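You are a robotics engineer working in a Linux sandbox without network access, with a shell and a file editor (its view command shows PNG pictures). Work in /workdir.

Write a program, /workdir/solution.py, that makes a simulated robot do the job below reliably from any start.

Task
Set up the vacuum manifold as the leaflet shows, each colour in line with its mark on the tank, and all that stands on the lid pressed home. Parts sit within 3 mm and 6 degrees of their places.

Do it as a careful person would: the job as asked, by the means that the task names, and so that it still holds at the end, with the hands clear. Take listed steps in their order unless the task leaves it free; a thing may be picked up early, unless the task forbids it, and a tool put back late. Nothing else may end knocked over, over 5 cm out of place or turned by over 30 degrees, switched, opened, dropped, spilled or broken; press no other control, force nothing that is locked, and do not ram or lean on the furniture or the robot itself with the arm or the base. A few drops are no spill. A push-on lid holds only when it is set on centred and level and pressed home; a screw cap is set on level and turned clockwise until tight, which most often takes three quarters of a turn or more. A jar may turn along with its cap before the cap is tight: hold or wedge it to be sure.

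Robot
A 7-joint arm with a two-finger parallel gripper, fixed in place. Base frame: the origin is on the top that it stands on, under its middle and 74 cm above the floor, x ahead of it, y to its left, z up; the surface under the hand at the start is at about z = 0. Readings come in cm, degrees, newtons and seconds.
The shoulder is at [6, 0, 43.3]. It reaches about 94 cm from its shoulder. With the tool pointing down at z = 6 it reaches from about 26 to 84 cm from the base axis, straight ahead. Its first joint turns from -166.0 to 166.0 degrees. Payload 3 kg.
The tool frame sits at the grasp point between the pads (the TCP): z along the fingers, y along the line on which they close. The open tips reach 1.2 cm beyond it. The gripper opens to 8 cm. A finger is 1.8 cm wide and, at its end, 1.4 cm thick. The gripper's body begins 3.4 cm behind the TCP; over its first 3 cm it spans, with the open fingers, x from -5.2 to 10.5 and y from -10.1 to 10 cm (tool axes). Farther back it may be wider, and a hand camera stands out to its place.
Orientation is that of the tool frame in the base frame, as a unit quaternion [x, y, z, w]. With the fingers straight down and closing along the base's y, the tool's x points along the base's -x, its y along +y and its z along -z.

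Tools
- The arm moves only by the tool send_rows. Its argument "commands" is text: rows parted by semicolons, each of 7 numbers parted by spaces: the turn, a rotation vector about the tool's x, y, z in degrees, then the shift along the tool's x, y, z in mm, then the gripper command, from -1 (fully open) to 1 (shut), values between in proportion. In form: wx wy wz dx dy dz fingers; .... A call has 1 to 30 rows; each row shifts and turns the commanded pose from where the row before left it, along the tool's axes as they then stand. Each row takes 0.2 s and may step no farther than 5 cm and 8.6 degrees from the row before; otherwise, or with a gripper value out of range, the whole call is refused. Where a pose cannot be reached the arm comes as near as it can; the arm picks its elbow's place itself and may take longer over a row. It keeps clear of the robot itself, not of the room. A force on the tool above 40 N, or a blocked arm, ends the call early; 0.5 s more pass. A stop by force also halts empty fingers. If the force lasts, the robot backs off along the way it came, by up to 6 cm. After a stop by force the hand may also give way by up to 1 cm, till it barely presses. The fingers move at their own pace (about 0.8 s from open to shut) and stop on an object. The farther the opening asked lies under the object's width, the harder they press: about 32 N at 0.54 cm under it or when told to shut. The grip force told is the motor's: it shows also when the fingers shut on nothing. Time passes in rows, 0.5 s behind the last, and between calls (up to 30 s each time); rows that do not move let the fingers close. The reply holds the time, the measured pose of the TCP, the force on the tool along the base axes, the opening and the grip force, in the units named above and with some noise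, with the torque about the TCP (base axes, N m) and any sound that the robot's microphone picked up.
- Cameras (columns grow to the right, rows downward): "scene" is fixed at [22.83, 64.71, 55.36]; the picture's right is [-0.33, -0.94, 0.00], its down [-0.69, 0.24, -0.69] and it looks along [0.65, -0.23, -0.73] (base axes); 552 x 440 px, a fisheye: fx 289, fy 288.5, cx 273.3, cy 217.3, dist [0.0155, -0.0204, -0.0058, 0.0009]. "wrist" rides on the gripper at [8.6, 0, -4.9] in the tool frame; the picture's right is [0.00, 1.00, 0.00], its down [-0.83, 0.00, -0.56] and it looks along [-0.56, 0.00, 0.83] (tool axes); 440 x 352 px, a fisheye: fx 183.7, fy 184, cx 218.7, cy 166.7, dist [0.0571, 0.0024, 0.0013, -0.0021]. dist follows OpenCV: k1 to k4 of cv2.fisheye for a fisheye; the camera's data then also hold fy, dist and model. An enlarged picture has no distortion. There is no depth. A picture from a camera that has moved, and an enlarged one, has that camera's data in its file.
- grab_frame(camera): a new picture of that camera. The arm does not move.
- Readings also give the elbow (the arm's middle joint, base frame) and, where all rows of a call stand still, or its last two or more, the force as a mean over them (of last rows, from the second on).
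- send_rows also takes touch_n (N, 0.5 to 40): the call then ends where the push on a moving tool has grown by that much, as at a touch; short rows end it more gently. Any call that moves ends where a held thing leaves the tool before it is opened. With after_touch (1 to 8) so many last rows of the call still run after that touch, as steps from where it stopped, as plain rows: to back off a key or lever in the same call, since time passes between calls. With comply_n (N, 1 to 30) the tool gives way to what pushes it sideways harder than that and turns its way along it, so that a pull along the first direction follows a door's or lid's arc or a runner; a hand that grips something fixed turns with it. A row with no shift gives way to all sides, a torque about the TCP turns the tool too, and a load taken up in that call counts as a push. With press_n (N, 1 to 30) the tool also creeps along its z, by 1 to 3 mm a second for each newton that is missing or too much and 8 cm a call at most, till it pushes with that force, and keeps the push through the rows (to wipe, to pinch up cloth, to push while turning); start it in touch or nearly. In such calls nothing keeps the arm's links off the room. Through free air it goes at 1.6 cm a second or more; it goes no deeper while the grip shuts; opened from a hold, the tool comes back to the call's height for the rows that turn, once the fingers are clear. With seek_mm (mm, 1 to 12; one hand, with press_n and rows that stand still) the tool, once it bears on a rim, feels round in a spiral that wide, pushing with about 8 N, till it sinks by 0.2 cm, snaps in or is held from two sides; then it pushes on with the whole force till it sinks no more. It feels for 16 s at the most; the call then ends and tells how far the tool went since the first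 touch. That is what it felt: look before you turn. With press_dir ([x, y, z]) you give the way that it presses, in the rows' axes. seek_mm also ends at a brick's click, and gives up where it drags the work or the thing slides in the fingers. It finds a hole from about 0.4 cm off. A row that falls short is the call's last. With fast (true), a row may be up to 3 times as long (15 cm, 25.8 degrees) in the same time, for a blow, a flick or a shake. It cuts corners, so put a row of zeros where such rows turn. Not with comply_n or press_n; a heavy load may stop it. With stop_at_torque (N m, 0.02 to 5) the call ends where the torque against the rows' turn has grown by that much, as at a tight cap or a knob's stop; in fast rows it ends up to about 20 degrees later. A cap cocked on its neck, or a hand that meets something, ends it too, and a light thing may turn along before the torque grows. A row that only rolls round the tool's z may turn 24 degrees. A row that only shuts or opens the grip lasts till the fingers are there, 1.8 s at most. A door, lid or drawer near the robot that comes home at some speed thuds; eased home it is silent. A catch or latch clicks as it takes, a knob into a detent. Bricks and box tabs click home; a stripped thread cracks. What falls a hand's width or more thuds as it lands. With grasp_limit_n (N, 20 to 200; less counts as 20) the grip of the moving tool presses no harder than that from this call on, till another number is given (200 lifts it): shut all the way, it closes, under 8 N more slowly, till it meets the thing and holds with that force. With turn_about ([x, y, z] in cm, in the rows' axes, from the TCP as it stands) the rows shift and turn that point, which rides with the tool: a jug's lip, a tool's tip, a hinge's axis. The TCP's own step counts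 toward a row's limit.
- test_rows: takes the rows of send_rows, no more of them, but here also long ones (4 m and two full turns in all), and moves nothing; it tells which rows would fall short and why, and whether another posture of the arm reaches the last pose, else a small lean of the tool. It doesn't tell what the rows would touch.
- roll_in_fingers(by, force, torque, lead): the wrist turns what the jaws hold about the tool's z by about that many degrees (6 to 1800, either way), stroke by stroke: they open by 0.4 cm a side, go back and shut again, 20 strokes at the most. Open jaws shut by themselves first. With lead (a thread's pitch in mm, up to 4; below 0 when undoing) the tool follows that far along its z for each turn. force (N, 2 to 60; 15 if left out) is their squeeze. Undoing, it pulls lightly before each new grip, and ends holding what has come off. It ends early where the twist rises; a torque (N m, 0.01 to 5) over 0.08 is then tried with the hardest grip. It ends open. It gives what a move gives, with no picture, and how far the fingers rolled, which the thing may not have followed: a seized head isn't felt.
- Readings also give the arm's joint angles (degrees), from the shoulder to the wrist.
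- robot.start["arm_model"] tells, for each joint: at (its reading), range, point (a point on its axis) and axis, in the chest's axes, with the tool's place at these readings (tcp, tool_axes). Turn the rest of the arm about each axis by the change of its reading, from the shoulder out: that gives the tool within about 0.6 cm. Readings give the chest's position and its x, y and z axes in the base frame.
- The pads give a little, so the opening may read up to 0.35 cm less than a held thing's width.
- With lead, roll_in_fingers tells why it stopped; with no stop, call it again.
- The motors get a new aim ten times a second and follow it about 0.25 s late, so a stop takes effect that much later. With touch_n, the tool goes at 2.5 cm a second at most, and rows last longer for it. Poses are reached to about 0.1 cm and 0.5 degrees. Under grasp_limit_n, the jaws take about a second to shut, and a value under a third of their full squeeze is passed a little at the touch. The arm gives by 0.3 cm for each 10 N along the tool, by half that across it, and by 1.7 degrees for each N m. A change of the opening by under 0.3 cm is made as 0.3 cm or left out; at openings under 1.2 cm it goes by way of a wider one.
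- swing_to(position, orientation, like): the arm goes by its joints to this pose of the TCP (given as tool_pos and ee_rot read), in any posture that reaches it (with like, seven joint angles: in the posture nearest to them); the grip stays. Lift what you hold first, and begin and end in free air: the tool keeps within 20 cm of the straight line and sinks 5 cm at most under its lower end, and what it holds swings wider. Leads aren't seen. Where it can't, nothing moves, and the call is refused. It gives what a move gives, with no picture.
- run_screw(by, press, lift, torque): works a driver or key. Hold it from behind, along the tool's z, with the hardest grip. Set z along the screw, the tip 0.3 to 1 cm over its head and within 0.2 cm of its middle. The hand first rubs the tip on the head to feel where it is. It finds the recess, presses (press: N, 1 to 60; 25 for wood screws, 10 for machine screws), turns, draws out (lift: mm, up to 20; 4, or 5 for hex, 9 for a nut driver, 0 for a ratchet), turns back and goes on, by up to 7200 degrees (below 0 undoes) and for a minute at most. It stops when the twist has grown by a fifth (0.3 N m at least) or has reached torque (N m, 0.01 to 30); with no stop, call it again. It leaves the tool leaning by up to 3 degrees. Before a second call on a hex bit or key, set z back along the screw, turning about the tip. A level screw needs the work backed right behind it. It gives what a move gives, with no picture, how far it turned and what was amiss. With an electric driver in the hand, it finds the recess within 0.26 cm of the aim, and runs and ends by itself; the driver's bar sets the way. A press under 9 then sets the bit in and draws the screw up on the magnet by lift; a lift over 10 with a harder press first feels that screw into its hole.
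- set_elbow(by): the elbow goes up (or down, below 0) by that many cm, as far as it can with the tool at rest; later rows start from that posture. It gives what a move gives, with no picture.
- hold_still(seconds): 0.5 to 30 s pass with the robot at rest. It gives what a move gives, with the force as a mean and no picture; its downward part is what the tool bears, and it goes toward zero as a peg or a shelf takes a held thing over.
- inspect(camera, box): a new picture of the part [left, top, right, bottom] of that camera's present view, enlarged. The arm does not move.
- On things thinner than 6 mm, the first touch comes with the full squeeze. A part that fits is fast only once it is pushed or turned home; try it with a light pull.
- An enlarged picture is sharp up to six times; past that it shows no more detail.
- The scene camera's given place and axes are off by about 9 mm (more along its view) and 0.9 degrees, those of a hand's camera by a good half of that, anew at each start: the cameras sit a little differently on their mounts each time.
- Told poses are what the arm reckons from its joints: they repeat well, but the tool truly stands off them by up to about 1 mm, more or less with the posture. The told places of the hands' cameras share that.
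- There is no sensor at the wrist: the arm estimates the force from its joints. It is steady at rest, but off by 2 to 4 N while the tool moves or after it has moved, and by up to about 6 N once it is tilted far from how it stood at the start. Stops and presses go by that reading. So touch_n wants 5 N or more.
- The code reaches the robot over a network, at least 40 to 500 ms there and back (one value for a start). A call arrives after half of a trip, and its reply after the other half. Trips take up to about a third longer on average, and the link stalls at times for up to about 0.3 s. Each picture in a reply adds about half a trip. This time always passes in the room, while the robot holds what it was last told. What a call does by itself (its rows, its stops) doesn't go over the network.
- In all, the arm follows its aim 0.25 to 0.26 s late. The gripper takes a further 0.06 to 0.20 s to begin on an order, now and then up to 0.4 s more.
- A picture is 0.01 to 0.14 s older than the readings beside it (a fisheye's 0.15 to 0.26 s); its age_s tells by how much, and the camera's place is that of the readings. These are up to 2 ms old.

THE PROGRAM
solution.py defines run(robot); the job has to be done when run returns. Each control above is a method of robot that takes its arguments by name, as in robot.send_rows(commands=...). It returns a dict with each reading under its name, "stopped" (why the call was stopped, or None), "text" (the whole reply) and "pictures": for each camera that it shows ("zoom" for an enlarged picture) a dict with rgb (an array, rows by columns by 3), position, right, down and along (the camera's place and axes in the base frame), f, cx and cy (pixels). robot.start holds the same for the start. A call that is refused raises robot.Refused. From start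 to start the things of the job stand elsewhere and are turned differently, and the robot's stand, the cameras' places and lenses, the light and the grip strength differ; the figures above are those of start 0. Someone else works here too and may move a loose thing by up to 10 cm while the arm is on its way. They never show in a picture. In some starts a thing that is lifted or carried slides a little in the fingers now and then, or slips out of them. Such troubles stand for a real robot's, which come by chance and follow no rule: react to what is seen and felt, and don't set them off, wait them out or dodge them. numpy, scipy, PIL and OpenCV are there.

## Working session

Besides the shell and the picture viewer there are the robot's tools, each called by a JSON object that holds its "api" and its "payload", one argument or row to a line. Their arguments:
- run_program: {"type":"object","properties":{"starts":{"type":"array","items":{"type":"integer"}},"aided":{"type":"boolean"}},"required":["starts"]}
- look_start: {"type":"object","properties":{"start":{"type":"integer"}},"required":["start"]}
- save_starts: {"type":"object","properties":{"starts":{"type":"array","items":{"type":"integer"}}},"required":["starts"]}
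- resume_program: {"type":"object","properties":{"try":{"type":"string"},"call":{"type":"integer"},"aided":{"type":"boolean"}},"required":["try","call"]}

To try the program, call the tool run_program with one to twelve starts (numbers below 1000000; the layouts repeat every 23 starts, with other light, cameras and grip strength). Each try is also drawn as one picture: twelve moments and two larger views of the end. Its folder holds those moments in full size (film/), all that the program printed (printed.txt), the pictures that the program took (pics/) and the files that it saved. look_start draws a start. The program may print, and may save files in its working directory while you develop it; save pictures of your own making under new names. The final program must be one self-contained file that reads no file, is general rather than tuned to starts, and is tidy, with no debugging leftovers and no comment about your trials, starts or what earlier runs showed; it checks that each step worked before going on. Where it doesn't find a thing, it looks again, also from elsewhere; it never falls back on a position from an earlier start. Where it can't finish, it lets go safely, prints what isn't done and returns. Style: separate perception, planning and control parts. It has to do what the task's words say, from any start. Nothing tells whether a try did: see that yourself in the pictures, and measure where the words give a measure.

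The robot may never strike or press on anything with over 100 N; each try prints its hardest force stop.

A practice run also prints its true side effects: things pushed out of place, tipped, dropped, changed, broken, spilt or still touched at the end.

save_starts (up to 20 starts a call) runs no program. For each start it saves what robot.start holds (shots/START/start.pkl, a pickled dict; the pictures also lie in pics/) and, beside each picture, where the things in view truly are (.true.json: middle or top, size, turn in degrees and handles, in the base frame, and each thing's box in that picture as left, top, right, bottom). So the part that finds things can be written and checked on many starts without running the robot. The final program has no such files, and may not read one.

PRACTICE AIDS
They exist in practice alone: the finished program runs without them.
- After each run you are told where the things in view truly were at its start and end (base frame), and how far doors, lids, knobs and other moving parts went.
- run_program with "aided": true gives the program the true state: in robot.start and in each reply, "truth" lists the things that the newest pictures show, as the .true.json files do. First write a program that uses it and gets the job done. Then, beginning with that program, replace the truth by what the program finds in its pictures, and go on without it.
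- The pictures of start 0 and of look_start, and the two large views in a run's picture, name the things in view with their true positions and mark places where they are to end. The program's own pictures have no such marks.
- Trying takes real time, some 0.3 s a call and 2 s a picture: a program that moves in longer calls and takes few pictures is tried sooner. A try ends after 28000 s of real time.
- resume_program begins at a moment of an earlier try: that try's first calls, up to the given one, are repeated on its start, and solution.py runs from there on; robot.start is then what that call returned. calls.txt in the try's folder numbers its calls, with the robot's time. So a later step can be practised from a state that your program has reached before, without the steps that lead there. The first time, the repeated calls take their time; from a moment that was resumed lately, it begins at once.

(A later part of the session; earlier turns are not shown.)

```bash
cd /workdir; cat src/f_job.py
```

```text
# ======================================================================================
# Looking round: where to put the camera, and what its pictures say of the bench
# ======================================================================================

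SLIDES = np.arange(-0.14, 1.7, 0.07)  # how far a held thing may have slid down


class Lookout:
    """Finds the things on the bench and keeps their places up to date."""

    def __init__(self, pilot, eye, bench):
        self.pilot, self.arm, self.eye, self.bench = pilot, pilot.arm, eye, bench
        self.tank_from_above = None  # the tank's pose as it was measured with the hand empty
        self.looks = None  # where the camera saw the held part when its seat was last known

    def overviews(self, near):
        """Brings the camera high over a place, then elsewhere, but never far from the tank."""
        radius, azimuth = to_polar(near)[:2]
        middle = azimuth if self.bench.tank.pose is None else to_polar(self.bench.tank.pose)[1]
        middle = np.clip(middle, -70, 70)
        first = np.clip(radius, 46, 66), np.clip(azimuth - middle, -22, 22)
        for reach, turn in (first, (52, 22), (52, -22), (42, 0), (66, 0)):
            self.pilot.go_to(from_polar(reach, middle + turn, 40, 0, -20))
            yield

    def candidates(self, thing, near, base=0.0):
        """Places where a flat thing seems to stand, each with an enlarged picture of it."""
        family = self.bench.family(thing.root())
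        for _ in self.overviews(near):
            picture, hiding = self.eye.wide(), self.bench.blocks(family)
            for pose, fit in self.eye.search(picture, thing.outline, thing.level, hiding,
                                             np.r_[picture.told[:2, 3], base], 50, 6):
                taken = [other.pose for other in self.bench.things
                         if other.holder is None and other.pose is not None and other not in family]
                if fit.support < 0.3 or any(np.linalg.norm((pose - other)[:2, 3]) < 7
                                            for other in taken):
                    continue
                closer = self.eye.zoom(thing.corners(pose))
                pose, fit = self.eye.fit([closer], thing.outline, pose, hiding + thing.blocks(pose),
                                         [2, 2, 0.3, 0.02, 0.02, 5], 0.6)
                if fit.support > 0.55 and (thing.kind is None or abs(pose[2, 3] - base) < 0.6):
                    yield pose, closer
        raise Stuck(f"the {thing.name} is nowhere to be seen")

    def survey(self):
        """Finds all the things afresh."""
        bench = self.bench
        bench.forget()
        self.pilot.come_forward()
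        for pose, _ in self.candidates(bench.tank, self.arm.aim):
            bench.tank.put(at_height(pose, 0))
            if self.study_tank():
                break
        self.tank_from_above = bench.tank.pose
        for thing in (bench.lid, bench.carrier):
            thing.put(at_height(next(self.candidates(thing, bench.tank.pose))[0], 0))
        plans = dict(TRAY_PLANS)
        for pose, closer in self.candidates(make_tray(), bench.tank.pose):
            self.read_tray(at_height(pose, 0), closer, plans)
            if not plans:
                break
        bench.note_border()

    def study_tank(self):
        """Calibrates the camera on the tank's rim and reads which way round its marks run."""
        tank, pictures = self.bench.tank, []
        azimuth = to_polar(tank.pose)[1]
        lengthwise = azimuth + wrapped(2 * (yaw_of(tank.pose) - azimuth)) / 2
        for turn, back in ((0, 0), (-70, 5), (70, 5)):
            hand = hand_pose([*tank.pose[:2, 3], HIGHWAY], lengthwise + turn) @ shift(x=back)
            if reachable(hand):
                self.pilot.go_to(hand)
                pictures.append(self.eye.zoom(tank.corners()))
        if not self.eye.calibrate(pictures, tank):
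            return False
        patch = np.array([[x, -4.0, MARK_HEIGHT + z] for x in (-0.6, 0, 0.6) for z in (-0.2, 0.2)])
        for pose, picture in itertools.product((tank.pose, tank.pose @ shift(yaw=180)), pictures):
            camera = self.eye.camera(picture)
            if (invert(pose) @ camera)[1, 3] < -8 and all(
                    colour_shares(picture, camera, apply(pose @ shift(x), patch))[colour] > 0.4
                    for colour, x in STATIONS.items()):
                tank.put(pose)
                return True
        return False

    def read_colours(self, picture, kind, poses):
        """The colours of four parts that stand at the poses, and how plainly they show."""
        camera, shares = self.eye.camera(picture), []
        for pose in poses:
            x, y, _ = apply(invert(pose), camera[:3, 3])
            x, y = np.array([x, y]) * kind.width / 2 / np.hypot(x, y)
            band = [[x, y, z] for z in np.linspace(*COLOURED_BANDS[kind], 8)]
            shares.append(colour_shares(picture, camera, apply(pose, band)))
        totals = sorted((sum(share[colour] for share, colour in zip(shares, order)), order)
                        for order in itertools.permutations(HUES))
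        return totals[-1][1], totals[-1][0] - totals[-2][0]

    def read_tray(self, pose, picture, plans):
        """Tells by its parts which tray this is and which way round, and notes them."""
        for name, turned in itertools.product(plans, (pose, pose @ shift(yaw=180))):
            tray, parts, plainness = make_tray(), [], []
            tray.name = name
            tray.put(turned)
            for kind, seats in plans[name].items():
                colours = [None] * len(seats)
                if kind in COLOURED_BANDS:
                    colours, plain = self.read_colours(picture, kind, [turned @ s for s in seats])
                    plainness.append(plain)
                for seat, colour in zip(seats, colours):
                    parts.append(make_part(kind, colour))
                    parts[-1].holder, parts[-1].seat = tray, seat
            if min(plainness) < 0.5:
                continue
            self.bench.things += [tray, *parts]
            turned, fit = self.eye.fit([picture], self.bench.outline(tray), turned,
                                       self.bench.blocks(), [0.3, 0.3, 0.08, 0.01, 0.01, 1], 0.2)
            if fit.support > 0.55:
                tray.put(turned)
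                del plans[name]
                return
            del self.bench.things[-1 - len(parts):]

    def look_from_sides(self, points, heading):
        """Two slanting pictures of some points, from the right and the left of a heading."""
        pictures = []
        for side in (-90, 90):
            self.pilot.go_to(overhead(points.mean(0), heading + side, 10))
            pictures.append(self.eye.zoom(points))
        return pictures

    def find(self, thing, seats):
        """Finds a lost thing again: first in such of the seats as are near, then anywhere."""
        last = thing.holder, thing.seat
        for holder, seat in seats:
            if holder is None or np.linalg.norm((holder.pose @ seat - thing.pose)[:2, 3]) > 12:
                continue
            region = Block(holder.pose @ seat @ shift(z=3), [6 if thing.small else 12, 6, 3])
            pictures = self.look_from_sides(region.corners(), yaw_of(self.bench.tank.pose))
            if thing.small:
                with contextlib.suppress(Lost):
                    self.locate(holder.landmark(), pictures, 0.8)
            thing.holder, thing.seat, thing.toppled = holder, seat, False
            if self.stands_right(thing, pictures):
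                return
            thing.holder, thing.seat = last
        if thing.small:
            self.find_fallen(thing)
        else:
            self.find_moved(thing)

    def find_moved(self, thing):
        """Searches the table for something large, along with all that it bears."""
        bench, root = self.bench, thing.root()
        root.put(at_height(shift(*root.pose[:3, 3], yaw_of(root.pose)), 0))
        mark = bench.lid if bench.lid.holder is root else root
        before = mark.pose
        pose, _ = next(self.candidates(mark, before, before[2, 3]))
        if mark.kind is None and abs(wrapped(yaw_of(pose) - yaw_of(before))) > 90:
            pose = pose @ shift(yaw=180)
        mark.seen_at(at_height(pose, before[2, 3]))
        if mark is not root and not self.is_seated(mark):
            raise Stuck("the lid has come off the tank")

    def find_fallen(self, part):
        """Searches the table and the trays round the place where a small part was lost."""
        near, others = part.pose, self.bench.blocks([part])
        for _ in self.overviews(near):
            guesses = []
            for offset in ((0, 0), *itertools.product((-13, 13), repeat=2)):
                centre = near[:2, 3] + offset
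                picture = self.eye.zoom_at([*centre, 0], 11)
                for posture, top in itertools.product(postures(part), (0, TRAY_TOP)):
                    guesses += self.eye.search(picture, *posture, others, np.r_[centre, top], 11, 3)
            tried = []
            for pose, fit in sorted(guesses, key=lambda guess: -guess[1].score):
                place = pose[:2, 3]
                if fit.score < 18 or any(np.linalg.norm(place - old) < 1 for old in tried):
                    continue
                tried.append(place)
                with contextlib.suppress(Trouble):
                    if len(tried) <= 4 and self.confirm(part, pose):
                        return
        raise Stuck(f"the {part.name} has fallen and is not to be found within reach")

    def confirm(self, part, frame):
        """Looks from two sides at where a part seems to be; notes how it rests, if it is there."""
        size = part.kind.height / 2
        region = Block(raised(frame, size), [size, 1.5, size + 1])
        pose = self.eye.fit_fallen(self.look_from_sides(region.corners(), yaw_of(frame)),
                                   part, frame)
        if pose is not None:
            part.put(pose)
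            part.toppled = bool(tilt_of(pose) > 25)
            lowest = part.resting_frame()[2, 3]
            for top in (0, TRAY_TOP):
                if abs(lowest - top) < 0.45:
                    part.put(raised(pose, top - lowest))
        return pose is not None

    def locate(self, thing, pictures, reach):
        """Notes where a large thing stands now; tells how far from where it was thought to be."""
        root = thing.root()
        root.put(at_height(root.pose, 0))
        spread = [1, 1, 0.08 if len(pictures) == 1 else 0.02, 0.01, 0.01, 3]
        pose, fit = self.eye.fit(pictures, self.bench.outline(thing), thing.pose,
                                 self.bench.blocks(), spread, reach)
        if fit.support < 0.42 or fit.count < 30:
            if len(pictures) == 1:
                raise Lost(thing)
            return self.locate(thing, pictures[1:], 2 * reach)
        moved = np.abs(thing.corners(pose) - thing.corners()).max()
        thing.seen_at(pose)
        return moved

    def see_held(self, thing, seat, slides=SLIDES, tilts=(0,)):
        """Where a picture shows a held thing in the tool frame; it may have slid off its seat."""
        hand, outline, others = self.arm.pose, close_outline(thing), self.bench.blocks()
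        turns = range(-30, 31) if thing.kind is LID else [0]
        poses = [hand @ nudge([0, 0, 0, 0, tilt, 0]) @ seat @ shift(0, 0, -by, turn)
                 for by, tilt, turn in itertools.product(slides, tilts, turns)]
        corners = thing.corners(hand @ seat)
        picture = self.eye.zoom(np.r_[corners, corners - [0, 0, SLIDES[-1]]])
        picture.riders = self.eye.hand_blocks()
        pose = self.eye.sweep(picture, outline.rims(), poses, others + picture.riders, 0.055)
        tilt, reach = (3, 0.2) if thing.small else (1, 0.35)
        fitted, fit = self.eye.fit([picture], outline, pose, others + thing.blocks(pose),
                                   [0.05, 0.04, 0.2, 0.3, tilt, 1], reach, hand)
        return invert(hand) @ (fitted if fit.support > 0.33 else pose)

    def note_grip(self, part):
        self.looks = self.see_held(part, part.seat, [0])

    def locate_held(self, thing, in_doubt=False):
        """Notes how a thing has slid and tilted between the fingers.

        A small part is placed more exactly by its grip than by a picture of it, so only the
        change in its looks counts, and only if it has plainly slid or is in doubt.
        """
        if not thing.small:
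            thing.seat = self.see_held(thing, thing.seat)
            return
        looks = self.see_held(thing, self.looks, tilts=range(-10, 11, 2) if in_doubt else [0])
        change = step_between(np.eye(4), looks @ invert(self.looks)) * [1, 0, 1, 0, 1, 0]
        if in_doubt or change[2] > 0.13:
            thing.seat, self.looks = nudge(change) @ thing.seat, looks

    def beside_tank(self, hand):
        """A pose on the highway, and two under it from which the load hides little of the tank."""
        tank, options = self.bench.tank, []
        rim = apply(tank.pose, tank.outline.rows[:, 0])
        for x, y, turn, z in itertools.product((0, -8, 8), (-16, -20, -24), range(-60, 61, 20),
                                               (HIGHWAY, 22)):
            aside = tank.pose @ shift(x, y, 0, turn) @ invert(tank.pose)
            views = [at_height(aside @ hand, height) for height in (HIGHWAY, z, z - 4)]
            if all(map(reachable, views)):
                shown = min(self.eye.would_show(view, rim) for view in views[1:])
                options.append((shown + 0.01 * (y + z - abs(x)) - 0.004 * abs(turn), views))
        if not options:
            raise Stuck("the camera cannot be brought beside the tank")
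        return max(options, key=lambda option: option[0])[1]

    def prefer_view_from_above(self):
        """Goes back to the better measure of the tank if it has not moved since."""
        tank = self.bench.tank
        if np.abs(tank.corners(self.tank_from_above) - tank.corners()).max() < 0.35:
            tank.put(self.tank_from_above)

    def stands_right(self, thing, pictures):
        """Whether the pictures show a thing on its seat, all the way down and level."""
        rise, lean = (0.15, 1.2) if thing.kind is LID else (0.5, 5.0)
        pose, fit = self.eye.fit(pictures, thing.outline, thing.pose, self.bench.blocks(),
                                 [0.25, 0.25, 0.3, 1.5, 1.5, 2], 0.5)
        off = step_between(thing.pose, pose)
        return (fit.support > 0.42 and fit.count > 24 * len(pictures) and np.hypot(*off[:2]) < 0.6
                and off[2] < rise and np.hypot(*off[3:5]) < lean)

    def is_seated(self, thing):
        """Looks at a thing that has just been set down, and from two sides if in doubt."""
        return self.stands_right(thing, [self.eye.zoom(thing.corners())]) or self.stands_right(
            thing, self.look_from_sides(thing.corners(), yaw_of(self.bench.tank.pose)))
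< truncated lines 281-311 >
...s order."""
    tank, carrier, lid = bench.tank, bench.carrier, bench.lid
    steps = [Step(carrier, tank, shift(z=TANK_FLOOR))]
    steps += [Step(*bench.parts(VIAL, colour), carrier, shift(x, 0, CARRIER_FLOOR))
              for colour, x in STATIONS.items()]
    steps.append(Step(lid, tank, shift(z=TANK_RIM - LID.entry)))
    steps.append(Step(*bench.parts(GAUGE), lid, shift(z=SOCKET_TOP - GAUGE.entry)))
    steps += [Step(stopper, lid, shift(x, 0, PORT_TOP - STOPPER.entry))
              for stopper, x in zip(bench.parts(STOPPER), END_PORTS)]
    steps += [Step(*bench.parts(TAP, colour), lid, shift(x, 0, PORT_TOP - TAP.entry))
              for colour, x in STATIONS.items()]
    steps += [Step(*bench.parts(CARTRIDGE, colour), *bench.parts(TAP, colour),
                   shift(z=TAP.height - CARTRIDGE.entry)) for colour in STATIONS]
    return steps


class Job:
    """Takes each thing, puts it in its place and checks that it sits as it should."""

    def __init__(self, robot):
        self.arm, self.bench = Arm(robot), Bench()
        self.eye, self.planner = Eye(robot, self.arm, self.bench), Planner(self.bench)
        self.pilot = Pilot(self.arm, self.planner)
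        self.lookout = Lookout(self.pilot, self.eye, self.bench)
        self.origin, self.way_back = (None, None), []
        self.snaps_due = 0
        self.missed = False

    def choose_grasp(self, thing, target):
        """A grasp that brings a thing to the target; if there is none, the thing is moved."""
        for _ in range(4):
            if grasp := self.planner.grasp(thing, target):
                return grasp
            if not thing.small:
                self.haul(thing)
            elif thing.toppled:
                self.lay_out(thing, target)
            else:
                break
        raise Stuck(f"there is no free way to the {thing.name}")

    def seize(self, thing, grasp):
        """Looks at a thing from close by and grips it; tells the way out, as it now lies."""
        arm, planned = self.arm, thing.pose
        high = sum(pose[2, 3] > grasp.way_in[-1][2, 3] + 5.5 for pose in grasp.way_in)
        arm.set_fingers(grasp.opening)
        self.pilot.go_to(*grasp.way_in[:high])
        picture = self.eye.zoom_at(planned[:3, 3] + [0, 0, 2], 6 + np.hypot(*grasp.hand[:2, 3]))
        if thing.landmark() and self.lookout.locate(thing.landmark(), [picture], 0.6) > 1.0:
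            raise Trouble(f"the {thing.name} has been moved")
        moved = thing.pose @ invert(planned)
        if not (arm.follow([moved @ pose for pose in grasp.way_in[high - 1:]], 0.5, touch=8)
                and arm.grip(grasp.width, grasp.opening - OPENING_TO_TAKE)):
            arm.open_to(grasp.opening)
            if thing.toppled:
                self.planner.barred.append(grasp.way_in[-1])
            raise Lost(thing)
        return [moved @ pose for pose in grasp.way_out]

    def take(self, thing, grasp):
        """Grips a thing and lifts it."""
        arm, way_out = self.arm, self.seize(thing, grasp)
        self.origin = thing.holder, thing.seat
        thing.put(thing.pose, arm)
        thing.seat[1, 3] = 0.0
        if thing.small and not thing.toppled:
            self.lookout.note_grip(thing)
        self.way_back = way_out[::-1] + [arm.pose]
        arm.follow(way_out, stride=3.0, ease_in=True)

    def put_back(self, thing):
        """Takes the held thing back the way it came, and lets go of it there."""
        self.pilot.go_to(self.way_back[0])
        self.arm.follow(self.way_back, stride=0.3, touch=8)
        thing.holder, thing.seat = self.origin
        self.arm.open_to(self.arm.opening + OPENING_TO_TAKE)

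    def lay_out(self, part, target):
        """Moves a part that lies awkwardly to an open place, and looks how it lies there."""
        arm, (grasp, end) = self.arm, self.planner.relay(part, target)
        self.take(part, grasp)
        self.pilot.go_to(at_height(end, HIGHWAY), raised(end, 2))
        arm.follow([end], stride=0.3, touch=7, rest=2)
        part.put(part.pose)
        arm.open_to(arm.opening + part.kind.flange + OPENING_TO_LEAVE)
        arm.follow([raised(arm.aim, 7)], stride=1.5, ease_in=True)
        self.lookout.find_fallen(part)

    def haul(self, thing):
        """Draws a large thing that stands too far off, or too near the stand, to a better place."""
        arm, grasp = self.arm, self.planner.haul(thing)
        way, start = self.seize(thing, grasp), arm.pose
        try:
            arm.follow([raised(pose, 0.2) for pose in (arm.aim, *way)] + way[-1:], 0.5, touch=12)
            thing.put(at_height(arm.pose @ invert(start) @ thing.pose, 0))
        finally:
            arm.open_to(grasp.opening)

    def bring_to_tank(self, thing, seat):
        """Looks at the tank past the held thing, then brings that over its seat in the tank."""
        tank, lookout = self.bench.tank, self.lookout
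        before = tank.pose
        high, first, second = lookout.beside_tank(before @ seat @ invert(thing.seat))
        self.pilot.go_to(high, first)
        pictures = [self.eye.zoom(tank.corners())]
        lookout.locate(tank, pictures, 0.8)
        lookout.locate_held(thing)
        self.arm.follow([tank.pose @ invert(before) @ second], rest=3)
        lookout.locate(tank, pictures + [self.eye.zoom(tank.corners())], 0.25)
        if not self.missed:
            lookout.prefer_view_from_above()
        home = tank.pose @ seat @ invert(thing.seat)
        self.arm.follow([at_height(home, 21), raised(home, thing.kind.entry + 1.8)], rest=3)
        lookout.locate_held(thing)

    def bring_to_seat(self, part, holder, seat):
        """Brings the held part over its seat, looking at both from above and from close by."""
        def home():
            return holder.pose @ seat @ invert(part.seat)

        landmark, before = holder.landmark(), holder.pose
        region = Block(raised(before @ seat, part.kind.entry), [7, 7, 1])
        view = max(views_for(home()), key=lambda view: self.eye.would_show(view, region.skin(2.0)))
        self.pilot.go_to(view)
        pictures = [self.eye.zoom(region.corners())]
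        self.lookout.locate(landmark, pictures, 0.8)
        if not part.toppled:
            self.lookout.locate_held(part, self.missed)
        self.arm.follow([holder.pose @ invert(before) @ view, at_height(home(), HIGHWAY),
                         raised(home(), part.kind.entry + 1.2)], rest=3)
        self.lookout.locate(landmark, pictures + [self.eye.zoom(region.corners())], 0.25)
        if not part.toppled:
            self.lookout.locate_held(part)

    def lower(self, thing, home):
        """Lowers the held thing gently into its seat, if need be by feel; True if it went in."""
        arm, kind = self.arm, thing.kind
        along_pads = shift(yaw=heading_of(home))[:3, 0]
        for probe in PROBES if thing.small else PROBES[:1]:
            above = shift(*probe * along_pads) @ raised(home, kind.entry + 0.4)
            arm.follow([above], stride=1.0, rest=1)
            arm.aim = above
            arm.follow([at_height(above, home[2, 3] - max(0.4, 0.05 * kind.push))],
                       stride=0.2 if kind.entry < 2 else 0.5, touch=kind.push)
            if kind.slack < (arm.pose - home)[2, 3] < kind.entry - 0.25:
                arm.press(kind.push + 3, 5)
            short = (arm.pose - home)[2, 3]
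            passed_by = kind.snaps and short < -0.3
            snapped = kind.snaps and arm.snaps >= self.snaps_due
            if snapped or short < kind.slack + 0.1 and not passed_by:
                return True
            arm.follow([above], stride=1.0)
        return False

    def let_go(self, kind):
        self.arm.open_to(opening_to_leave(kind))
        self.arm.follow([raised(self.arm.aim, 7)], ease_in=True, rest=2)

    def put(self, thing, holder, seat):
        """Sets the held thing into a seat and lets go. A round push fit is pressed home."""
        seat = invert(holder.pose) @ self.planner.place(thing, holder.pose @ seat)
        if thing.small:
            self.bring_to_seat(thing, holder, seat)
        else:
            self.bring_to_tank(thing, seat)
        home = holder.pose @ seat @ invert(thing.seat)
        if not self.lower(thing, home):
            self.arm.follow([at_height(self.arm.aim, home[2, 3] + thing.kind.entry + 1.5)], 1.0)
            self.missed = True
            raise Trouble(f"the {thing.name} did not go in")
        if thing.kind.snaps and thing.kind not in POINTERS and holder.kind:
            self.arm.press_home(self.snaps_due)
        thing.holder, thing.seat, thing.toppled = holder, seat, False
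        self.let_go(thing.kind)

    def hover(self, thing, height, opening, turn=0.0):
        """Brings the upright hand over a part on the lid; tells its pose at that height."""
        in_thing = self.planner.upright(thing, height, opening, turn)
        self.arm.set_fingers(opening)
        self.pilot.go_to(at_height(thing.pose @ in_thing, HIGHWAY))
        self.lookout.locate(self.bench.lid, [self.eye.zoom_at(thing.pose[:3, 3], 7)], 0.8)
        hand = thing.pose @ in_thing
        self.arm.follow([at_height(hand, HIGHWAY), raised(hand, 2.5)], rest=1)
        return hand

    def press_on(self, thing):
        """Presses a part home with the tips of the shut fingers."""
        hand = self.hover(thing, thing.kind.height + FINGER_TIP, 0.0)
        if self.arm.follow([raised(hand, -0.6)], stride=0.3, touch=7):
            raise Lost(thing)
        self.arm.press_home(self.snaps_due)
        self.arm.follow([raised(self.arm.aim, 5)], ease_in=True)

    def twist(self, thing, angle):
        """Turns a seated part about its axis, stroke by stroke."""
        arm, kind, strokes = self.arm, thing.kind, int(np.ceil(abs(angle) / 36))
        opening = opening_to_leave(kind)
        hand = self.hover(thing, kind.grip, opening, angle / strokes)
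        for _ in range(strokes):
            if not arm.follow([hand], stride=0.5, touch=8):
                raise Trouble(f"the hand touched something on its way to the {thing.name}")
            try:
                if not arm.grip(kind.width):
                    raise Trouble(f"the fingers did not get hold of the {thing.name}")
                arm.follow([arm.aim @ shift(yaw=-angle / strokes)], rest=2)
            finally:
                arm.open_to(opening)
        thing.seat = thing.seat @ shift(yaw=angle)
        arm.follow([raised(arm.aim, 5)], ease_in=True)

    def settle(self, thing, seat):
        """Sees to it that a seated part points the right way, and that all parts are fast."""
        for twists_left in (3, 2, 1, 0) if thing.kind in POINTERS else ():
            self.lookout.read_turn(thing)
            angle = wrapped(yaw_of(seat) - yaw_of(thing.seat))
            if abs(angle) < (3 if twists_left else 6):
                break
            if not twists_left:
                raise Stuck(f"the {thing.name} does not turn to its place")
            self.twist(thing, angle)
        topmost = [part for part in self.bench.family(self.bench.lid)[1:]
                   if self.bench.family(part) == [part]]
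        for part in sorted(topmost, key=lambda part: part is not thing):
            if self.arm.snaps < self.snaps_due:
                self.press_on(part)
        if self.arm.snaps < self.snaps_due:
            if not self.lookout.is_seated(thing):
                raise Lost(thing)
            print(f"The {thing.name} is pressed into its seat, but was not heard to snap.")

    def move(self, thing, holder, seat):
        if thing.holder is not self.arm:
            self.take(thing, self.choose_grasp(thing, holder.pose @ seat))
        self.put(thing, holder, seat)

    def carry_out(self, thing, holder, seat):
        """Does one step of the leaflet, and goes on from where it stands after each trouble.

        A part that has toppled is first stood up in its tray, if the hand has room for that.
        """
        self.snaps_due = self.arm.snaps + thing.kind.snaps
        self.arm.knocks, self.missed = 0, False
        home, sits_wrong, by_tray = (thing.holder, thing.seat), False, False
        seats, lost = [(holder, seat), home], []
        for _ in range(ATTEMPTS):
            try:
                if thing.holder is self.arm and not thing.small and (lost or self.missed):
                    self.put_back(thing)
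                while lost:
                    self.lookout.find(lost[-1], seats * (lost[-1] is thing))
                    if lost.pop() is thing and thing.holder is home[0]:
                        seats = seats[:1]
                if thing.toppled and thing.holder is None:
                    by_tray = bool(self.planner.spots(thing, home[0].pose @ home[1]))
                if thing.toppled and by_tray:
                    self.move(thing, *home)
                if sits_wrong or thing.holder is not holder:
                    sits_wrong = False
                    self.move(thing, holder, seat)
                sits_wrong = not thing.kind.snaps and not self.lookout.is_seated(thing)
                if sits_wrong:
                    raise Trouble(f"the {thing.name} does not sit right")
                return self.settle(thing, seat)
            except Trouble as trouble:
                print(f"Trying again, because {trouble}.")
                if isinstance(trouble, Dropped) and thing.holder is self.arm:
                    thing.put(at_height(thing.pose, 0))
                    lost.append(thing)
                elif isinstance(trouble, Lost):
                    lost += [thing] * (trouble.thing is thing.holder) + [trouble.thing]
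        raise Stuck(f"the {thing.name} could not be put in its place")

    def survey(self):
        for _ in range(3):
            try:
                return self.lookout.survey()
            except Trouble as trouble:
                print(f"Looking again, because {trouble}.")
        raise Stuck("the bench could not be surveyed")

    def withdraw(self):
        """Gives up whatever the hand still holds, and takes the hand clear of the work."""
        for thing in self.bench.held():
            self.put_back(thing)
        self.pilot.go_to(at_height(self.arm.aim, 34))

    def run(self):
        """Does the job as far as it can be done, and says what is left."""
        problems, left = (Stuck, Trouble, self.arm.robot.Refused), None
        try:
            self.survey()
            left = leaflet_steps(self.bench)
            while left:
                self.carry_out(*left[0])
                left.pop(0)
            print("The manifold is set up.")
        except problems as problem:
            names = "all parts" if left is None else ", ".join(step.thing.name for step in left)
            print(f"Stopped, because {problem}. Not in place: {names}.")
        try:
            self.withdraw()
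        except problems as problem:
            print(f"The hand is not clear of the work, because {problem}.")


def run(robot):
    Job(robot).run()
```

View /workdir/v/a.png

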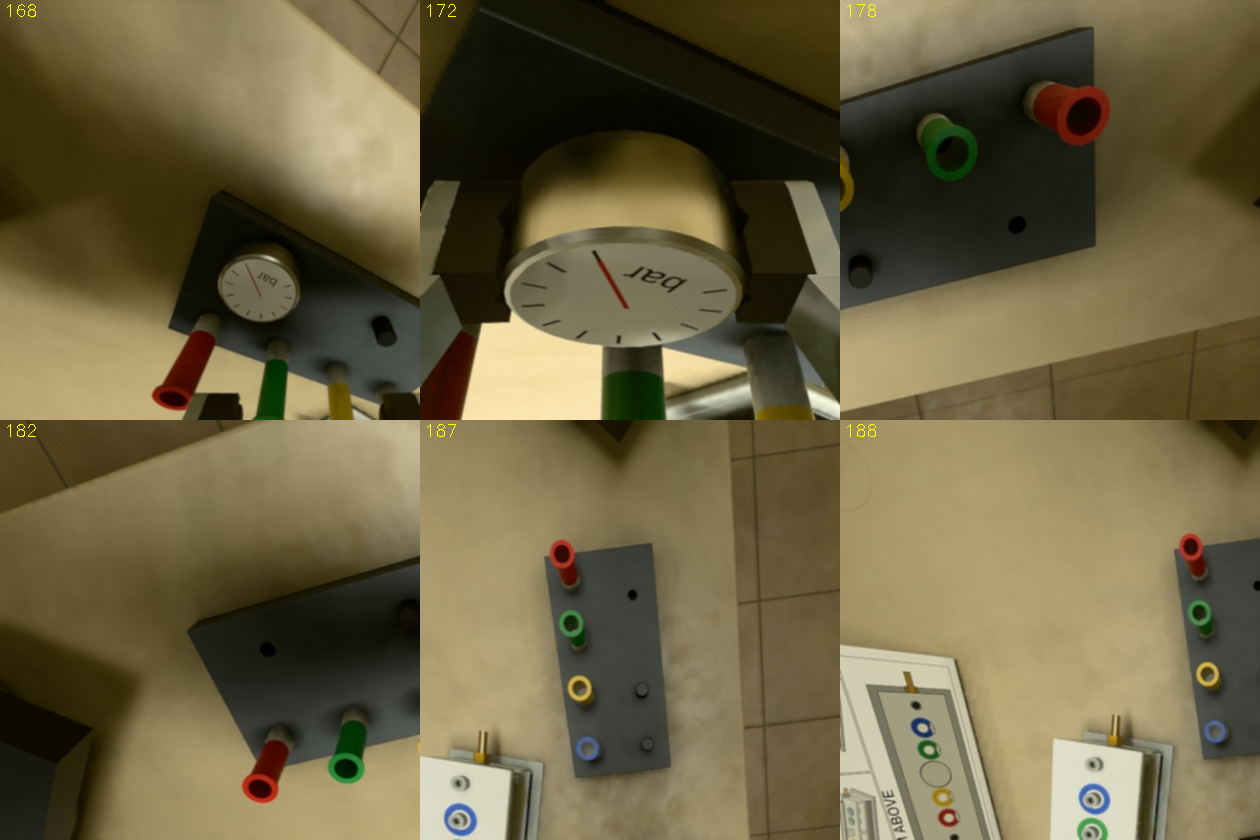

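```bash
cd /workdir; sed -n 1,75p src/b_models.py; grep -n "def grip" -A28 src/e_control.py; cat runs/057_start349/printed.txt
```

```text
# ======================================================================================
# Models: the measures of the kit and of the robot, and the edges that a camera sees
# ======================================================================================

TONES = {name: np.array(weights, float) for name, weights in dict(
    red=(1, -1, 0), yellow=(.5, .5, -1), green=(-1, 1, 0), blue=(-1, 0, 1),
    white=(0, 0, 1), light=(.4, .4, .2), dark=(-.4, -.4, -.2), any=(0, 0, 0)).items()}
HUES = dict(red=2, yellow=48, green=130, blue=215)
STATIONS = dict(red=-6.8, yellow=-3.6, green=3.6, blue=6.8)
END_PORTS = (-10.0, 10.0)
TRAY_COLUMNS, TRAY_ROW, TRAY_TOP = (-7.5, -2.5, 2.5, 7.5), 2.75, 1.8
TANK_FLOOR, TANK_RIM, MARK_HEIGHT = 1.2, 8.6, 1.65
CARRIER_FLOOR, CARRIER_TOP, CARRIER_WIDTH, HANDLE_LENGTH = 0.4, 3.2, 5.9, 2.2
LID_SPIGOT, LID_TOP, PORT_TOP, SOCKET_TOP, PORT_WIDTH = 0.6, 1.8, 2.7, 3.8, 1.1

# height: from foot to top; entry: how deep the foot goes into its seat; grip: the height
# of the TCP over the foot; lean_rise: what it grows by for each degree that the hand leans;
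# width: between the pads; push: the force, in N, under which it slides in; slack: how far
# short of home it may then stand; snaps: it is a push fit; keyed: its turn matters;
# flange: by how much it is wider above the pads.
Kind = namedtuple("Kind", "name height entry grip lean_rise width push slack snaps keyed flange",
                  defaults=[0.0])
CARRIER = Kind("carrier", 6.4, TANK_RIM - TANK_FLOOR, 6.2, 0.005, 1.3, 7, 0.45, False, True)
VIAL = Kind("vial", 5.8, CARRIER_TOP - CARRIER_FLOOR, 5.8, 0.02, 1.6, 7, 0.45, False, False)
LID = Kind("lid", SOCKET_TOP, LID_SPIGOT, 3.3, 0.01, 2.44, 7, 0.18, False, True)
GAUGE = Kind("gauge", 3.7, 1.1, 3.2, 0.0, 3.95, 7, 0.4, True, True)
STOPPER = Kind("stopper", 2.5, 0.8, 2.5, 0.01, 1.26, 7, 0.3, True, False)
TAP = Kind("tap", 3.8, 0.8, 3.65, 0.01, 1.26, 7, 0.3, True, True)
CARTRIDGE = Kind("cartridge", 6.6, 0.8, 5.5, 0.0, 1.56, 14, 0.35, True, False, 0.5)
COLOURED_BANDS = {VIAL: (4.0, 5.4), TAP: (2.4, 3.7), CARTRIDGE: (3.2, 6.2)}
# The sections of a part from its foot up: top, radius and tone (None: the part's colour).
PROFILES = {VIAL: [(3.6, 0.8, "any"), (5.62, 0.81, None)],
            STOPPER: [(0.8, 0.2, "white"), (2.5, 0.63, "dark")],
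            TAP: [(0.8, 0.2, "white"), (3.8, 0.63, None)],
            CARTRIDGE: [(0.8, 0.2, "white"), (2.62, 0.78, "white"), (6.65, 0.78, None)]}
RESTING_TILTS = (0, 45, 70, 90, 111, 180)  # on its foot, propped up, lying, on its lever or head

SHOULDER_HEIGHT, ARM_LENGTHS, ELBOW_OFFSET = 43.3, (31.6, 38.4), 8.25
WRIST_OFFSET, WRIST_RADIUS, HAND_LENGTH = 8.8, 6.8, 20.7
FINGER_TIP, CAMERA_OFFSET = 1.2, 8.6
JOINT_RANGES = np.array([[-160, 160], [-96, 96], [-160, 160], [36, 172.5], [-120, 120],
                         [-30, 175], [-204, 114]])
STAND_PLATE = Block.box(-2.6, 4.3, 17.4, 17.4, 6.7, 10.0)
STAND = [STAND_PLATE, Block.post(0, 0, 11.0, 0, 6.7), Block.post(*SHOULDER, 8.5, 10.0, 50.0)]
HAND_BODY = [Block.box(0, 0, 2.1, 10.3, -11.5, -3.4), Block.box(-4.2, 0, 1.1, 2.0, -8.8, -4.4),
             Block(nudge([9.45, 0, -6.6, 0, -34, 0]), [1.7, 2.0, 1.3])]
HAND_NECK = Block.post(0, 0, 5.2, -26.0, -11.5)
BEHIND_TANK = Block.box(-3, 26, 21, 10, 0, 27)  # where the leaflet stands, in the tank's frame


def finger_blocks(opening):
    """The pads and the slanting shanks of the two fingers, in the tool frame."""
    blocks = []
    for side in (-1, 1):
        blocks.append(Block.box(0, side * (opening / 2 + 0.73), 0.9, 0.73, -0.7, 1.2))
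        blocks.append(Block(nudge([0, side * (opening / 2 + 1.8), -1.7, side * 33, 0, 0]),
                            [1.05, 0.35, 1.25]))
    return blocks


Samples = namedtuple("Samples", "points tangents outward tones")


class Outline:
    """Points on a thing's edges. Each has a tone that is stronger inside than outside."""

    def __init__(self):
        self.rows = np.zeros((0, 5, 3))
        self.tubes = []

    def _add(self, points, tangents, outward, tone, facing):
        columns = np.broadcast_arrays(points, tangents, outward, tone, facing)
        self.rows = np.concatenate([self.rows, np.stack(columns, 1)])
        return self

125:    def grip(self, width, widest=0.0):
126-        """Shuts the fingers; True if they hold something of that width, or up to the widest."""
127-        self.open_to(0)
128-        if width - 0.4 < self.opening < max(width, widest) + 0.25:
129-            self.gripped = min(self.opening, width)
130-        return self.gripped is not None
131-
132-    def press(self, force, rows):
133-        """Pushes straight down; the aim slants inward because the arm yields outward."""
134-        way = shift(yaw=to_polar(self.aim)[1])[:3, :3] @ [-0.22, 0, -1]
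135-        self._send([np.zeros(6)] * rows, press_n=force,
136-                   press_dir=(way @ self.aim[:3, :3]).tolist())
137-
138-    def press_home(self, snaps):
139-        """Presses ever harder until so many snaps have been counted, then eases off."""
140-        for force in (20, 26, 30):
141-            self.press(force, 6)
142-            if self.snaps >= snaps:
143-                break
144-        self.press(2, 5)
145-
146-
147-class Pilot:
148-    """Takes the hand from place to place by way of the highway."""
149-
150-    def __init__(self, arm, planner):
151-        self.arm, self.planner = arm, planner
152-
153-    def come_forward(self):
Trying again, because the arm was stopped in row 1: the force on the tool passed its limit at 40 N (the readings are from after the stop).
The manifold is set up.
```

```bash
cd /workdir; cat dev/hooks.py | head -120; awk '{printf "%s:%s:%s ", $1,$2,substr($4,1,4)}' runs/057_start349/calls.txt | fold -w 200
```

```text
# ---------------------------------------------------------------- DEV HOOKS
import pickle, time, traceback, builtins, sys
np.set_printoptions(precision=2, suppress=True, linewidth=220)
DEV = dict(log=[], n=0, truth=None, job=None, t0=time.process_time(), w0=time.time(), txt=[], F=None, events=[])


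def _say(*a):
    DEV["txt"].append("[%d %.0f] " % (DEV["n"], DEV.get("t", 0)) + " ".join(str(x) for x in a))


def print(*a):
    _say("PRINT", *a); DEV["events"].append("%d %s" % (DEV["n"], " ".join(str(x) for x in a)[:160]))


def event(*a):
    _say("EVENT", *a); DEV["events"].append("%d %s" % (DEV["n"], " ".join(str(x) for x in a)[:160]))


class Spy:
    def __init__(s, robot):
        s.r = robot; s.start = robot.start; s.Refused = robot.Refused

    def __getattr__(s, name):
        f = getattr(s.r, name)

        def call(**kw):
            r = f(**kw); DEV["n"] += 1; DEV["t"] = r.get("time_s", DEV.get("t", 0)); DEV["F"] = r.get("wrist_force", DEV["F"])
            if r.get("truth"): DEV["truth"] = r["truth"]
            extra = [l for l in r["text"].split("\n") if l and l.split(":")[0] not in (
                "time_s", "tool_pos", "ee_rot", "wrist_force", "torque", "opening", "finger_force", "joint angles", "elbow",
                "chest position", "chest axes", "stops so far")]
            if name == "send_rows":
                extra = [l.split("; the commanded")[0][:200] for l in extra if not (l.startswith("ran") or "mean" in l or l.startswith("joints allow"))]
                extra = [l.replace("the force on the tool changed by as much as was asked", "TOUCH") for l in extra]
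                if extra or "press_n" in kw: _say("      ~", kw.get("press_n", ""), extra, r["tool_pos"], "F", r["wrist_force"], "op", r["opening"])
                for l in extra:
                    if "limit" in l or "pop" in l or "thud" in l or "left" in l or "reach" in l or "blocked" in l: event(l[:70], r["joint angles"])
            elif name == "swing_to": _say("SWING", DEV.get("J"), r["joint angles"], np.array(r["tool_pos"]) - kw["position"], r["stopped"])
            if "joint angles" in r: DEV["J"] = r["joint angles"]
            if name != "send_rows" and "heard" in r["text"]: event(name, [l for l in extra if "heard" in l])
            return r
        return call


def wrap(cls, name):
    old = getattr(cls, name)
    def deco(f):
        setattr(cls, name, lambda self, *a, **k: f(old, self, *a, **k))
    return deco


def keep(tag, pictures, eye, outline, pose0, pose, blocks, sup, name="", **more):
    p = pictures[-1]
    pack = lambda bl: [(b.pose, b.half, b.rounding, b.clear) for b in bl]
    DEV["log"].append(dict(tag="%d %s" % (DEV["n"], tag), pic=p.data, mount=eye.mount, outline=outline.rows, tubes=outline.tubes, pose0=pose0, pose=pose,
                           blocks=pack(blocks + p.riders), nriders=len(p.riders), hand=eye.arm.pose, sup=sup, truth=DEV["truth"], name=name, **more))


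@wrap(Eye, "fit")
def _(old, self, pictures, outline, pose, blocks, spread, reach, pivot=None):
    new, f = old(self, pictures, outline, pose, blocks, spread, reach, pivot)
    if "dist" not in pictures[-1].data and sys._getframe(2).f_code.co_name != "<genexpr>":
        who = sys._getframe(2); th = who.f_locals.get("thing") or who.f_locals.get("part"); tag = "%s %s" % (who.f_code.co_name, th.name if th else "")
        _say("   fit", tag, "sup %.2f n %d" % (f.support, f.count), f.values)
        keep(tag, pictures, self, outline, pose, new, blocks, f.support, th.name if th else "", spread=spread, reach=reach, pivot=pivot)
    return new, f


@wrap(Eye, "sweep")
def _(old, self, picture, outline, poses, blocks, reach):
    new = old(self, picture, outline, poses, blocks, reach)
    who = sys._getframe(2); th = who.f_locals.get("thing")
    if who.f_code.co_name == "see_held":
        keep("sweep " + th.name, [picture], self, outline, th.pose, new, blocks, 0, th.name)
    return new


@wrap(Eye, "calibrate")
def _(old, self, pictures, tank):
    ok = old(self, pictures, tank)
    _say("calibrate", ok, step_between(np.eye(4), self.mount), tank.pose[:3, 3], yaw_of(tank.pose))
    if not ok: event("calibration failed")
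    return ok


@wrap(Planner, "grasp")
def _(old, self, thing, *a, **k):
    g = old(self, thing, *a, **k)
    if g: _say("GRASP", thing.name, to_polar(thing.pose @ g.hand), "ways", len(g.way_in), len(g.way_out))
    return g


CENTRES = dict(carrier=(0, 0, 3.2), vial=(0, 0, 2.9), lid=(0, 0, 1.9), gauge=(0, 0, 1.85), stopper=(0, 0, 1.25), tap=(0, -.3, 1.9), cartridge=(0, 0, 3.3))


def true_of(thing, far=3):
    T = DEV["truth"]
    if not T: return None
    T = T["things"] if isinstance(T, dict) else T
    me = apply(thing.pose, CENTRES[thing.kind.name])
    c = [t for t in T if thing.name in t["name"] and np.linalg.norm(me - t["centre"]) < far]
    return min(c, key=lambda t: np.linalg.norm(me - t["centre"])) if c else None


def report(thing, tag):
    t = true_of(thing)
    if t:
        d = (np.array(t["centre"]) - apply(thing.pose, CENTRES[thing.kind.name])) @ DEV["job"].arm.pose[:3, :3]
        dy = wrapped(t["yaw"] - yaw_of(thing.pose))
        bad = np.abs(d).max() > 0.25 or abs(t["tilt"] - tilt_of(thing.pose)) > 2 or (thing.kind.keyed and abs(dy) > 2.5)
        (event if bad else _say)("   TRUE", tag, thing.name, d, "yaw %.1f tilt %s/%.1f" % (dy, t["tilt"], tilt_of(thing.pose)))


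@wrap(Lookout, "locate_held")
def _(old, self, thing, *a):
    seat = thing.seat.copy()
    r = old(self, thing, *a)
    new = thing.seat; thing.seat = seat; report(thing, "held"); thing.seat = new
1:1.0:send 2:4.5:send 3:4.6:grab 4:5.3:insp 5:9.4:send 6:9.6:insp 7:11.0:swin 8:14.5:send 9:14.7:insp 10:20.0:send 11:20.2:insp 12:24.4:send 13:24.6:grab 14:26.0:insp 15:27.8:send 16:27.9:grab 17:28.9
:insp 18:30.8:send 19:30.9:grab 20:31.4:insp 21:31.8:insp 22:32.0:insp 23:35.0:send 24:35.1:grab 25:35.7:insp 26:40.8:send 27:41.0:insp 28:44.5:send 29:45.6:send 30:48.3:send 31:51.8:send 32:52.0:insp
 33:52.3:insp 34:54.0:send 35:54.1:insp 36:56.5:send 37:56.7:insp 38:58.3:send 39:62.6:send 40:63.8:send 41:65.7:send 42:65.9:insp 43:69.2:send 44:73.4:send 45:73.6:insp 46:77.1:send 47:78.3:send 48:7
8.5:insp 49:81.4:send 50:84.1:send 51:84.3:insp 52:84.6:insp 53:87.1:send 54:87.3:insp 55:87.6:insp 56:88.9:send 57:91.4:send 58:93.0:send 59:94.8:send 60:95.0:insp 61:98.0:send 62:101.9:send 63:102.1
:insp 64:105.7:send 65:106.8:send 66:107.0:insp 67:109.8:send 68:111.2:send 69:115.1:send 70:115.3:insp 71:115.6:insp 72:118.3:send 73:118.5:insp 74:118.8:insp 75:120.1:send 76:122.5:send 77:123.5:sen
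d 78:125.4:send 79:125.6:insp 80:129.2:send 81:130.4:swin 82:135.3:send 83:135.5:insp 84:139.1:send 85:140.3:send 86:140.5:insp 87:143.3:send 88:146.2:send 89:146.4:insp 90:146.7:insp 91:149.2:send 92
:149.3:insp 93:149.7:insp 94:150.9:send 95:153.4:send 96:154.5:send 97:156.3:send 98:156.5:insp 99:159.3:send 100:163.4:send 101:163.6:insp 102:167.0:send 103:168.1:send 104:168.3:insp 105:171.2:send 
106:172.5:send 107:175.4:send 108:175.6:insp 109:175.9:insp 110:178.4:send 111:178.6:insp 112:178.9:insp 113:180.2:send 114:182.6:send 115:183.7:send 116:185.6:send 117:185.8:insp 118:188.2:send 119:1
89.6:swin 120:195.7:send 121:195.8:insp 122:199.5:send 123:200.9:send 124:201.7:send 125:206.4:send 126:208.2:swin 127:212.6:send 128:212.8:insp 129:213.1:insp 130:223.3:send 131:223.5:insp 132:226.1:
send 133:226.3:insp 134:235.5:send 135:237.7:send 136:238.8:send 137:240.6:send 138:240.8:insp 139:242.6:send 140:249.3:send 141:254.2:send 142:254.3:insp 143:257.9:send 144:259.5:send 145:259.7:insp 
146:263.4:send 147:264.7:send 148:266.3:swin 149:269.6:send 150:269.7:insp 151:270.1:insp 152:272.6:send 153:272.7:insp 154:273.1:insp 155:274.3:send 156:276.6:send 157:277.7:send 158:279.6:send 159:2
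80.6:send 160:282.9:send 161:283.1:insp 162:283.4:insp 163:288.1:send 164:288.3:insp 165:289.9:send 166:292.7:send 167:294.5:send 168:296.2:send 169:297.6:send 170:300.3:send 171:304.4:send 172:304.5:
insp 173:308.1:send 174:309.2:send 175:309.4:insp 176:312.4:send 177:313.3:send 178:316.6:send 179:316.7:insp 180:317.0:insp 181:319.3:send 182:319.4:insp 183:319.7:insp 184:321.0:send 185:323.4:send 
186:325.2:send 187:326.9:send 188:328.3:send 189:330.2:send 190:332.5:send 191:337.4:send 192:337.6:insp 193:341.1:send 194:342.2:send 195:342.4:insp 196:345.4:send 197:346.5:send 198:350.2:send 199:3
50.3:insp 200:350.6:insp 201:352.8:send 202:353.0:insp 203:353.3:insp 204:354.5:send 205:356.9:send 206:358.7:send 207:360.4:send 208:361.5:send 209:363.4:send 210:366.6:send 211:371.8:send 212:372.0:
insp 213:375.6:send 214:376.9:send 215:377.0:insp 216:379.9:send 217:381.1:send 218:384.2:send 219:384.4:insp 220:384.7:insp 221:387.1:send 222:387.3:insp 223:387.6:insp 224:388.9:send 225:391.5:send 
226:393.0:send 227:394.9:send 228:396.1:send 229:398.2:send 230:398.4:insp 231:398.7:insp 232:401.0:send 233:401.1:insp 234:402.9:send 235:405.9:send 236:407.7:send 237:409.4:send 238:410.8:send 239:4
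14.5:send 240:418.8:send 241:419.0:insp 242:422.6:send 243:423.7:send 244:423.8:insp 245:426.7:send 246:427.6:send 247:431.0:send 248:431.2:insp 249:431.6:insp 250:434.1:send 251:434.2:insp 252:434.6:
insp 253:436.0:send 254:438.2:send 255:439.3:send 256:441.1:send 257:442.2:send 258:444.3:send 259:444.4:insp 260:444.8:insp 261:447.2:send 262:447.4:insp 263:449.2:send 264:452.0:send 265:453.8:send 
266:455.5:send 267:457.0:send 268:459.2:send 269:463.9:send 270:464.1:insp 271:467.7:send 272:468.8:send 273:468.9:insp 274:471.7:send 275:473.9:send 276:478.2:send 277:478.3:insp 278:478.7:insp 279:4
81.0:send 280:481.1:insp 281:481.5:insp 282:482.8:send 283:485.4:send 284:486.4:send 285:488.3:send 286:489.4:send 287:491.5:send 288:491.6:insp 289:491.9:insp 290:494.7:send 291:494.9:insp 292:496.7:
send 293:498.6:send 294:499.6:send 295:501.3:send 296:502.4:send 297:503.9:send 298:504.9:send 299:507.0:send 300:507.1:insp 301:507.5:insp 302:509.9:send 303:510.1:insp 304:511.9:send 305:514.8:send 
306:516.7:send 307:518.3:send 308:519.8:send 309:523.3:send 310:528.2:send 311:528.4:insp 312:532.0:send 313:533.0:send 314:533.2:insp 315:536.0:send 316:537.1:send 317:540.7:send 318:540.9:insp 319:5
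41.2:insp 320:543.6:send 321:543.7:insp 322:544.1:insp 323:545.5:send 324:547.9:send 325:549.2:send 326:551.1:send 327:552.1:send 328:554.2:send 329:554.4:insp 330:554.8:insp 331:557.2:send 332:557.4:
insp 333:559.2:send 334:562.1:send 335:563.9:send 336:565.6:send 337:567.1:send 338:569.7:send 339:574.2:send 340:574.4:insp 341:579.8:send 342:581.0:send 343:581.2:insp 344:585.0:send 345:587.1:send 
346:589.8:swin 347:592.4:send 348:592.6:insp 349:593.0:insp 350:595.3:send 351:595.4:insp 352:595.8:insp 353:597.2:send 354:600.1:send 355:602.0:send 356:603.6:send 357:604.7:send 358:606.6:send 359:6
08.6:send 360:612.2:send 361:612.4:insp 362:616.4:send 363:617.7:send 364:617.8:insp 365:620.7:send 366:623.6:send 367:623.7:insp 368:624.1:insp 369:626.4:send 370:626.5:insp 371:626.9:insp 372:628.1:
send 373:630.6:send 374:632.5:send 375:634.1:send 376:635.2:send 377:637.1:send 378:639.9:send 379:643.9:send 380:644.1:insp 381:648.1:send 382:649.1:send 383:649.3:insp 384:652.3:send 385:653.6:send 
386:655.1:swin 387:657.8:send 388:657.9:insp 389:658.3:insp 390:660.3:send 391:660.5:insp 392:660.9:insp 393:662.2:send 394:665.1:send 395:667.0:send 396:668.6:send 397:669.7:send 398:671.6:send 399:6
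74.0:send 400:677.9:send 401:678.1:insp 402:682.1:send 403:683.4:send 404:683.5:insp 405:686.3:send 406:687.2:send 407:690.5:send 408:690.7:insp 409:691.1:insp 410:693.2:send 411:693.3:insp 412:693.7:
insp 413:694.9:send 414:697.5:send 415:699.3:send 416:701.0:send 417:702.3:send 418:704.2:send 419:705.1:send 420:707.0:send 
```

```bash
cd /workdir; sed -n 1,125p src/e_control.py; sed -n 147,230p src/e_control.py
```

```text
# ======================================================================================
# Control
# ======================================================================================

class Arm:
    """Moves the tool and the fingers, and keeps their latest readings."""

    def __init__(self, robot):
        self.robot = robot
        self.fingers = -1.0
        self.gripped = None
        self.snaps = self.knocks = 0
        self._note(robot.start)
        self.aim = self.pose

    def _note(self, reply):
        self.pose = shift(*reply["tool_pos"])
        self.pose[:3, :3] = Rotation.from_quat(reply["ee_rot"]).as_matrix()
        self.opening, self.joints = reply["opening"], reply["joint angles"]
        self.listen(reply)

    def listen(self, reply):
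        """Counts the push fits that snap home, less those that pop out again."""
        for line in reply["text"].splitlines():
            if line.startswith("heard"):
                self.snaps += line.count("snap") - line.count("pop")

    def _rows(self, steps):
        rows = [[*step[3:], *(10 * step[:3]), self.fingers] for step in steps]
        return ";".join(" ".join(f"{x:.4f}" for x in row) for row in rows)

    def _send(self, steps, **options):
        """Runs steps of the tool; tells why they were stopped, if they were."""
        stopped = None
        for first in range(0, len(steps), 30):
            reply = self.robot.send_rows(commands=self._rows(steps[first:first + 30]), **options)
            self._note(reply)
            stopped = reply["stopped"]
            if stopped:
                break
        if stopped or not steps[-1].any():
            self.aim = self.pose
        self._check_grip()
        return stopped

    def _check_grip(self):
        if self.gripped and self.opening < self.gripped - 0.45:
            self.gripped = None
            raise Dropped("it slipped out of the fingers")

    def _knocked(self, why):
        """The arm has met something unforeseen; it is not sent against it time and again."""
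        self.knocks += 1
        raise (Trouble if self.knocks < 3 else Stuck)(f"the arm was {why.partition(';')[0]}")

    def can_follow(self, poses):
        """Whether the arm would get through the poses without meeting itself or its stand."""
        steps = [step_between(*pair) for pair in itertools.pairwise([self.aim, *poses])]
        return "fall short" not in self.robot.test_rows(commands=self._rows(steps))["text"]

    def follow(self, poses, stride=4.5, touch=None, rest=0, ease_in=False):
        """Goes through the poses, then rests for some rows. False if it touched on the way."""
        chain = [self.aim]
        for last, pose in itertools.pairwise(straightened([self.aim, *poses])):
            whole = step_between(last, pose)
            count = int(np.ceil(max(np.linalg.norm(whole[:3]) / stride,
                                    np.linalg.norm(whole[3:]) / 8.3, 1e-3)))
            shares = np.arange(1, count + 1) / count
            if ease_in and len(chain) == 1:
                shares = np.r_[0.15 / count, 0.45 / count, shares]
            chain += [last @ nudge(whole * share) for share in shares]
        steps, last = [step_between(*pair) for pair in itertools.pairwise(chain)], chain[-1]
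        self.aim = last
        stopped = self._send(steps + [np.zeros(6)] * rest, **({"touch_n": touch} if touch else {}))
        if stopped and not touch:
            self._knocked(stopped)
        if not stopped and np.linalg.norm((last - self.pose)[:3, 3]) > 0.7:
            self.aim = self.pose
            raise Trouble("the arm fell short of its aim")
        return not stopped

    def travel(self, way, goals):
        """Goes up the way, high over the bench to the first goal, and on through the others.

        A slanted or wound-up hand crosses by the joints, since rows would lead them to their ends.
        """
        to_room, onward = route(way[-1] if way else self.aim, goals[0])
        if way or to_room:
            self.follow(way + to_room)
        if (is_slanted(self.aim) or is_slanted(goals[0])
                or abs(self.joints[2]) > 15 and not self.swing(self.aim)
                or abs(self.joints[6] - to_polar(self.aim)[3]) > 180):
            self.follow([aloft(self.aim)])
            if self.swing(aloft(goals[0])):
                onward = goals[:1]
        self.follow([*onward, *goals[1:]], rest=4)

    def swing(self, pose):
        """Goes to a pose by the joints, the elbow straight above the reach; False if it can't."""
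        joints = joints_for(pose)
        if joints is None:
            return False
        try:
            reply = self.robot.swing_to(
                position=pose[:3, 3].tolist(), like=joints.tolist(),
                orientation=Rotation.from_matrix(pose[:3, :3]).as_quat().tolist())
        except self.robot.Refused:
            return False
        self._note(reply)
        self.aim = self.pose
        self._check_grip()
        if reply["stopped"]:
            self._knocked(reply["stopped"])
        return True

    def set_fingers(self, opening):
        """Has the fingers go to an opening during the next move."""
        self.gripped = None
        self.fingers = float(np.clip(1 - opening / 4, -1, 1))

    def open_to(self, opening):
        self.set_fingers(opening)
        self._send([np.zeros(6)])

    def grip(self, width, widest=0.0):
class Pilot:
    """Takes the hand from place to place by way of the highway."""

    def __init__(self, arm, planner):
        self.arm, self.planner = arm, planner

    def come_forward(self):
        """Raises the hand and, if it is near the stand's mast, brings it to the front."""
        arm = self.arm
        arm.follow([at_height(arm.aim, 40)])
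        if to_polar(arm.aim)[1] > 90:
            arm.follow(next(filter(arm.can_follow, ways_forward(arm.aim)), [arm.aim]))

    def go_to(self, *goals):
        """Goes up from wherever the hand is, over to a high pose, and on through others."""
        low = self.arm.aim[2, 3] < HIGHWAY - 1
        self.arm.travel(self.planner.way_out(self.arm.aim, self.arm.opening) if low else [], goals)
```

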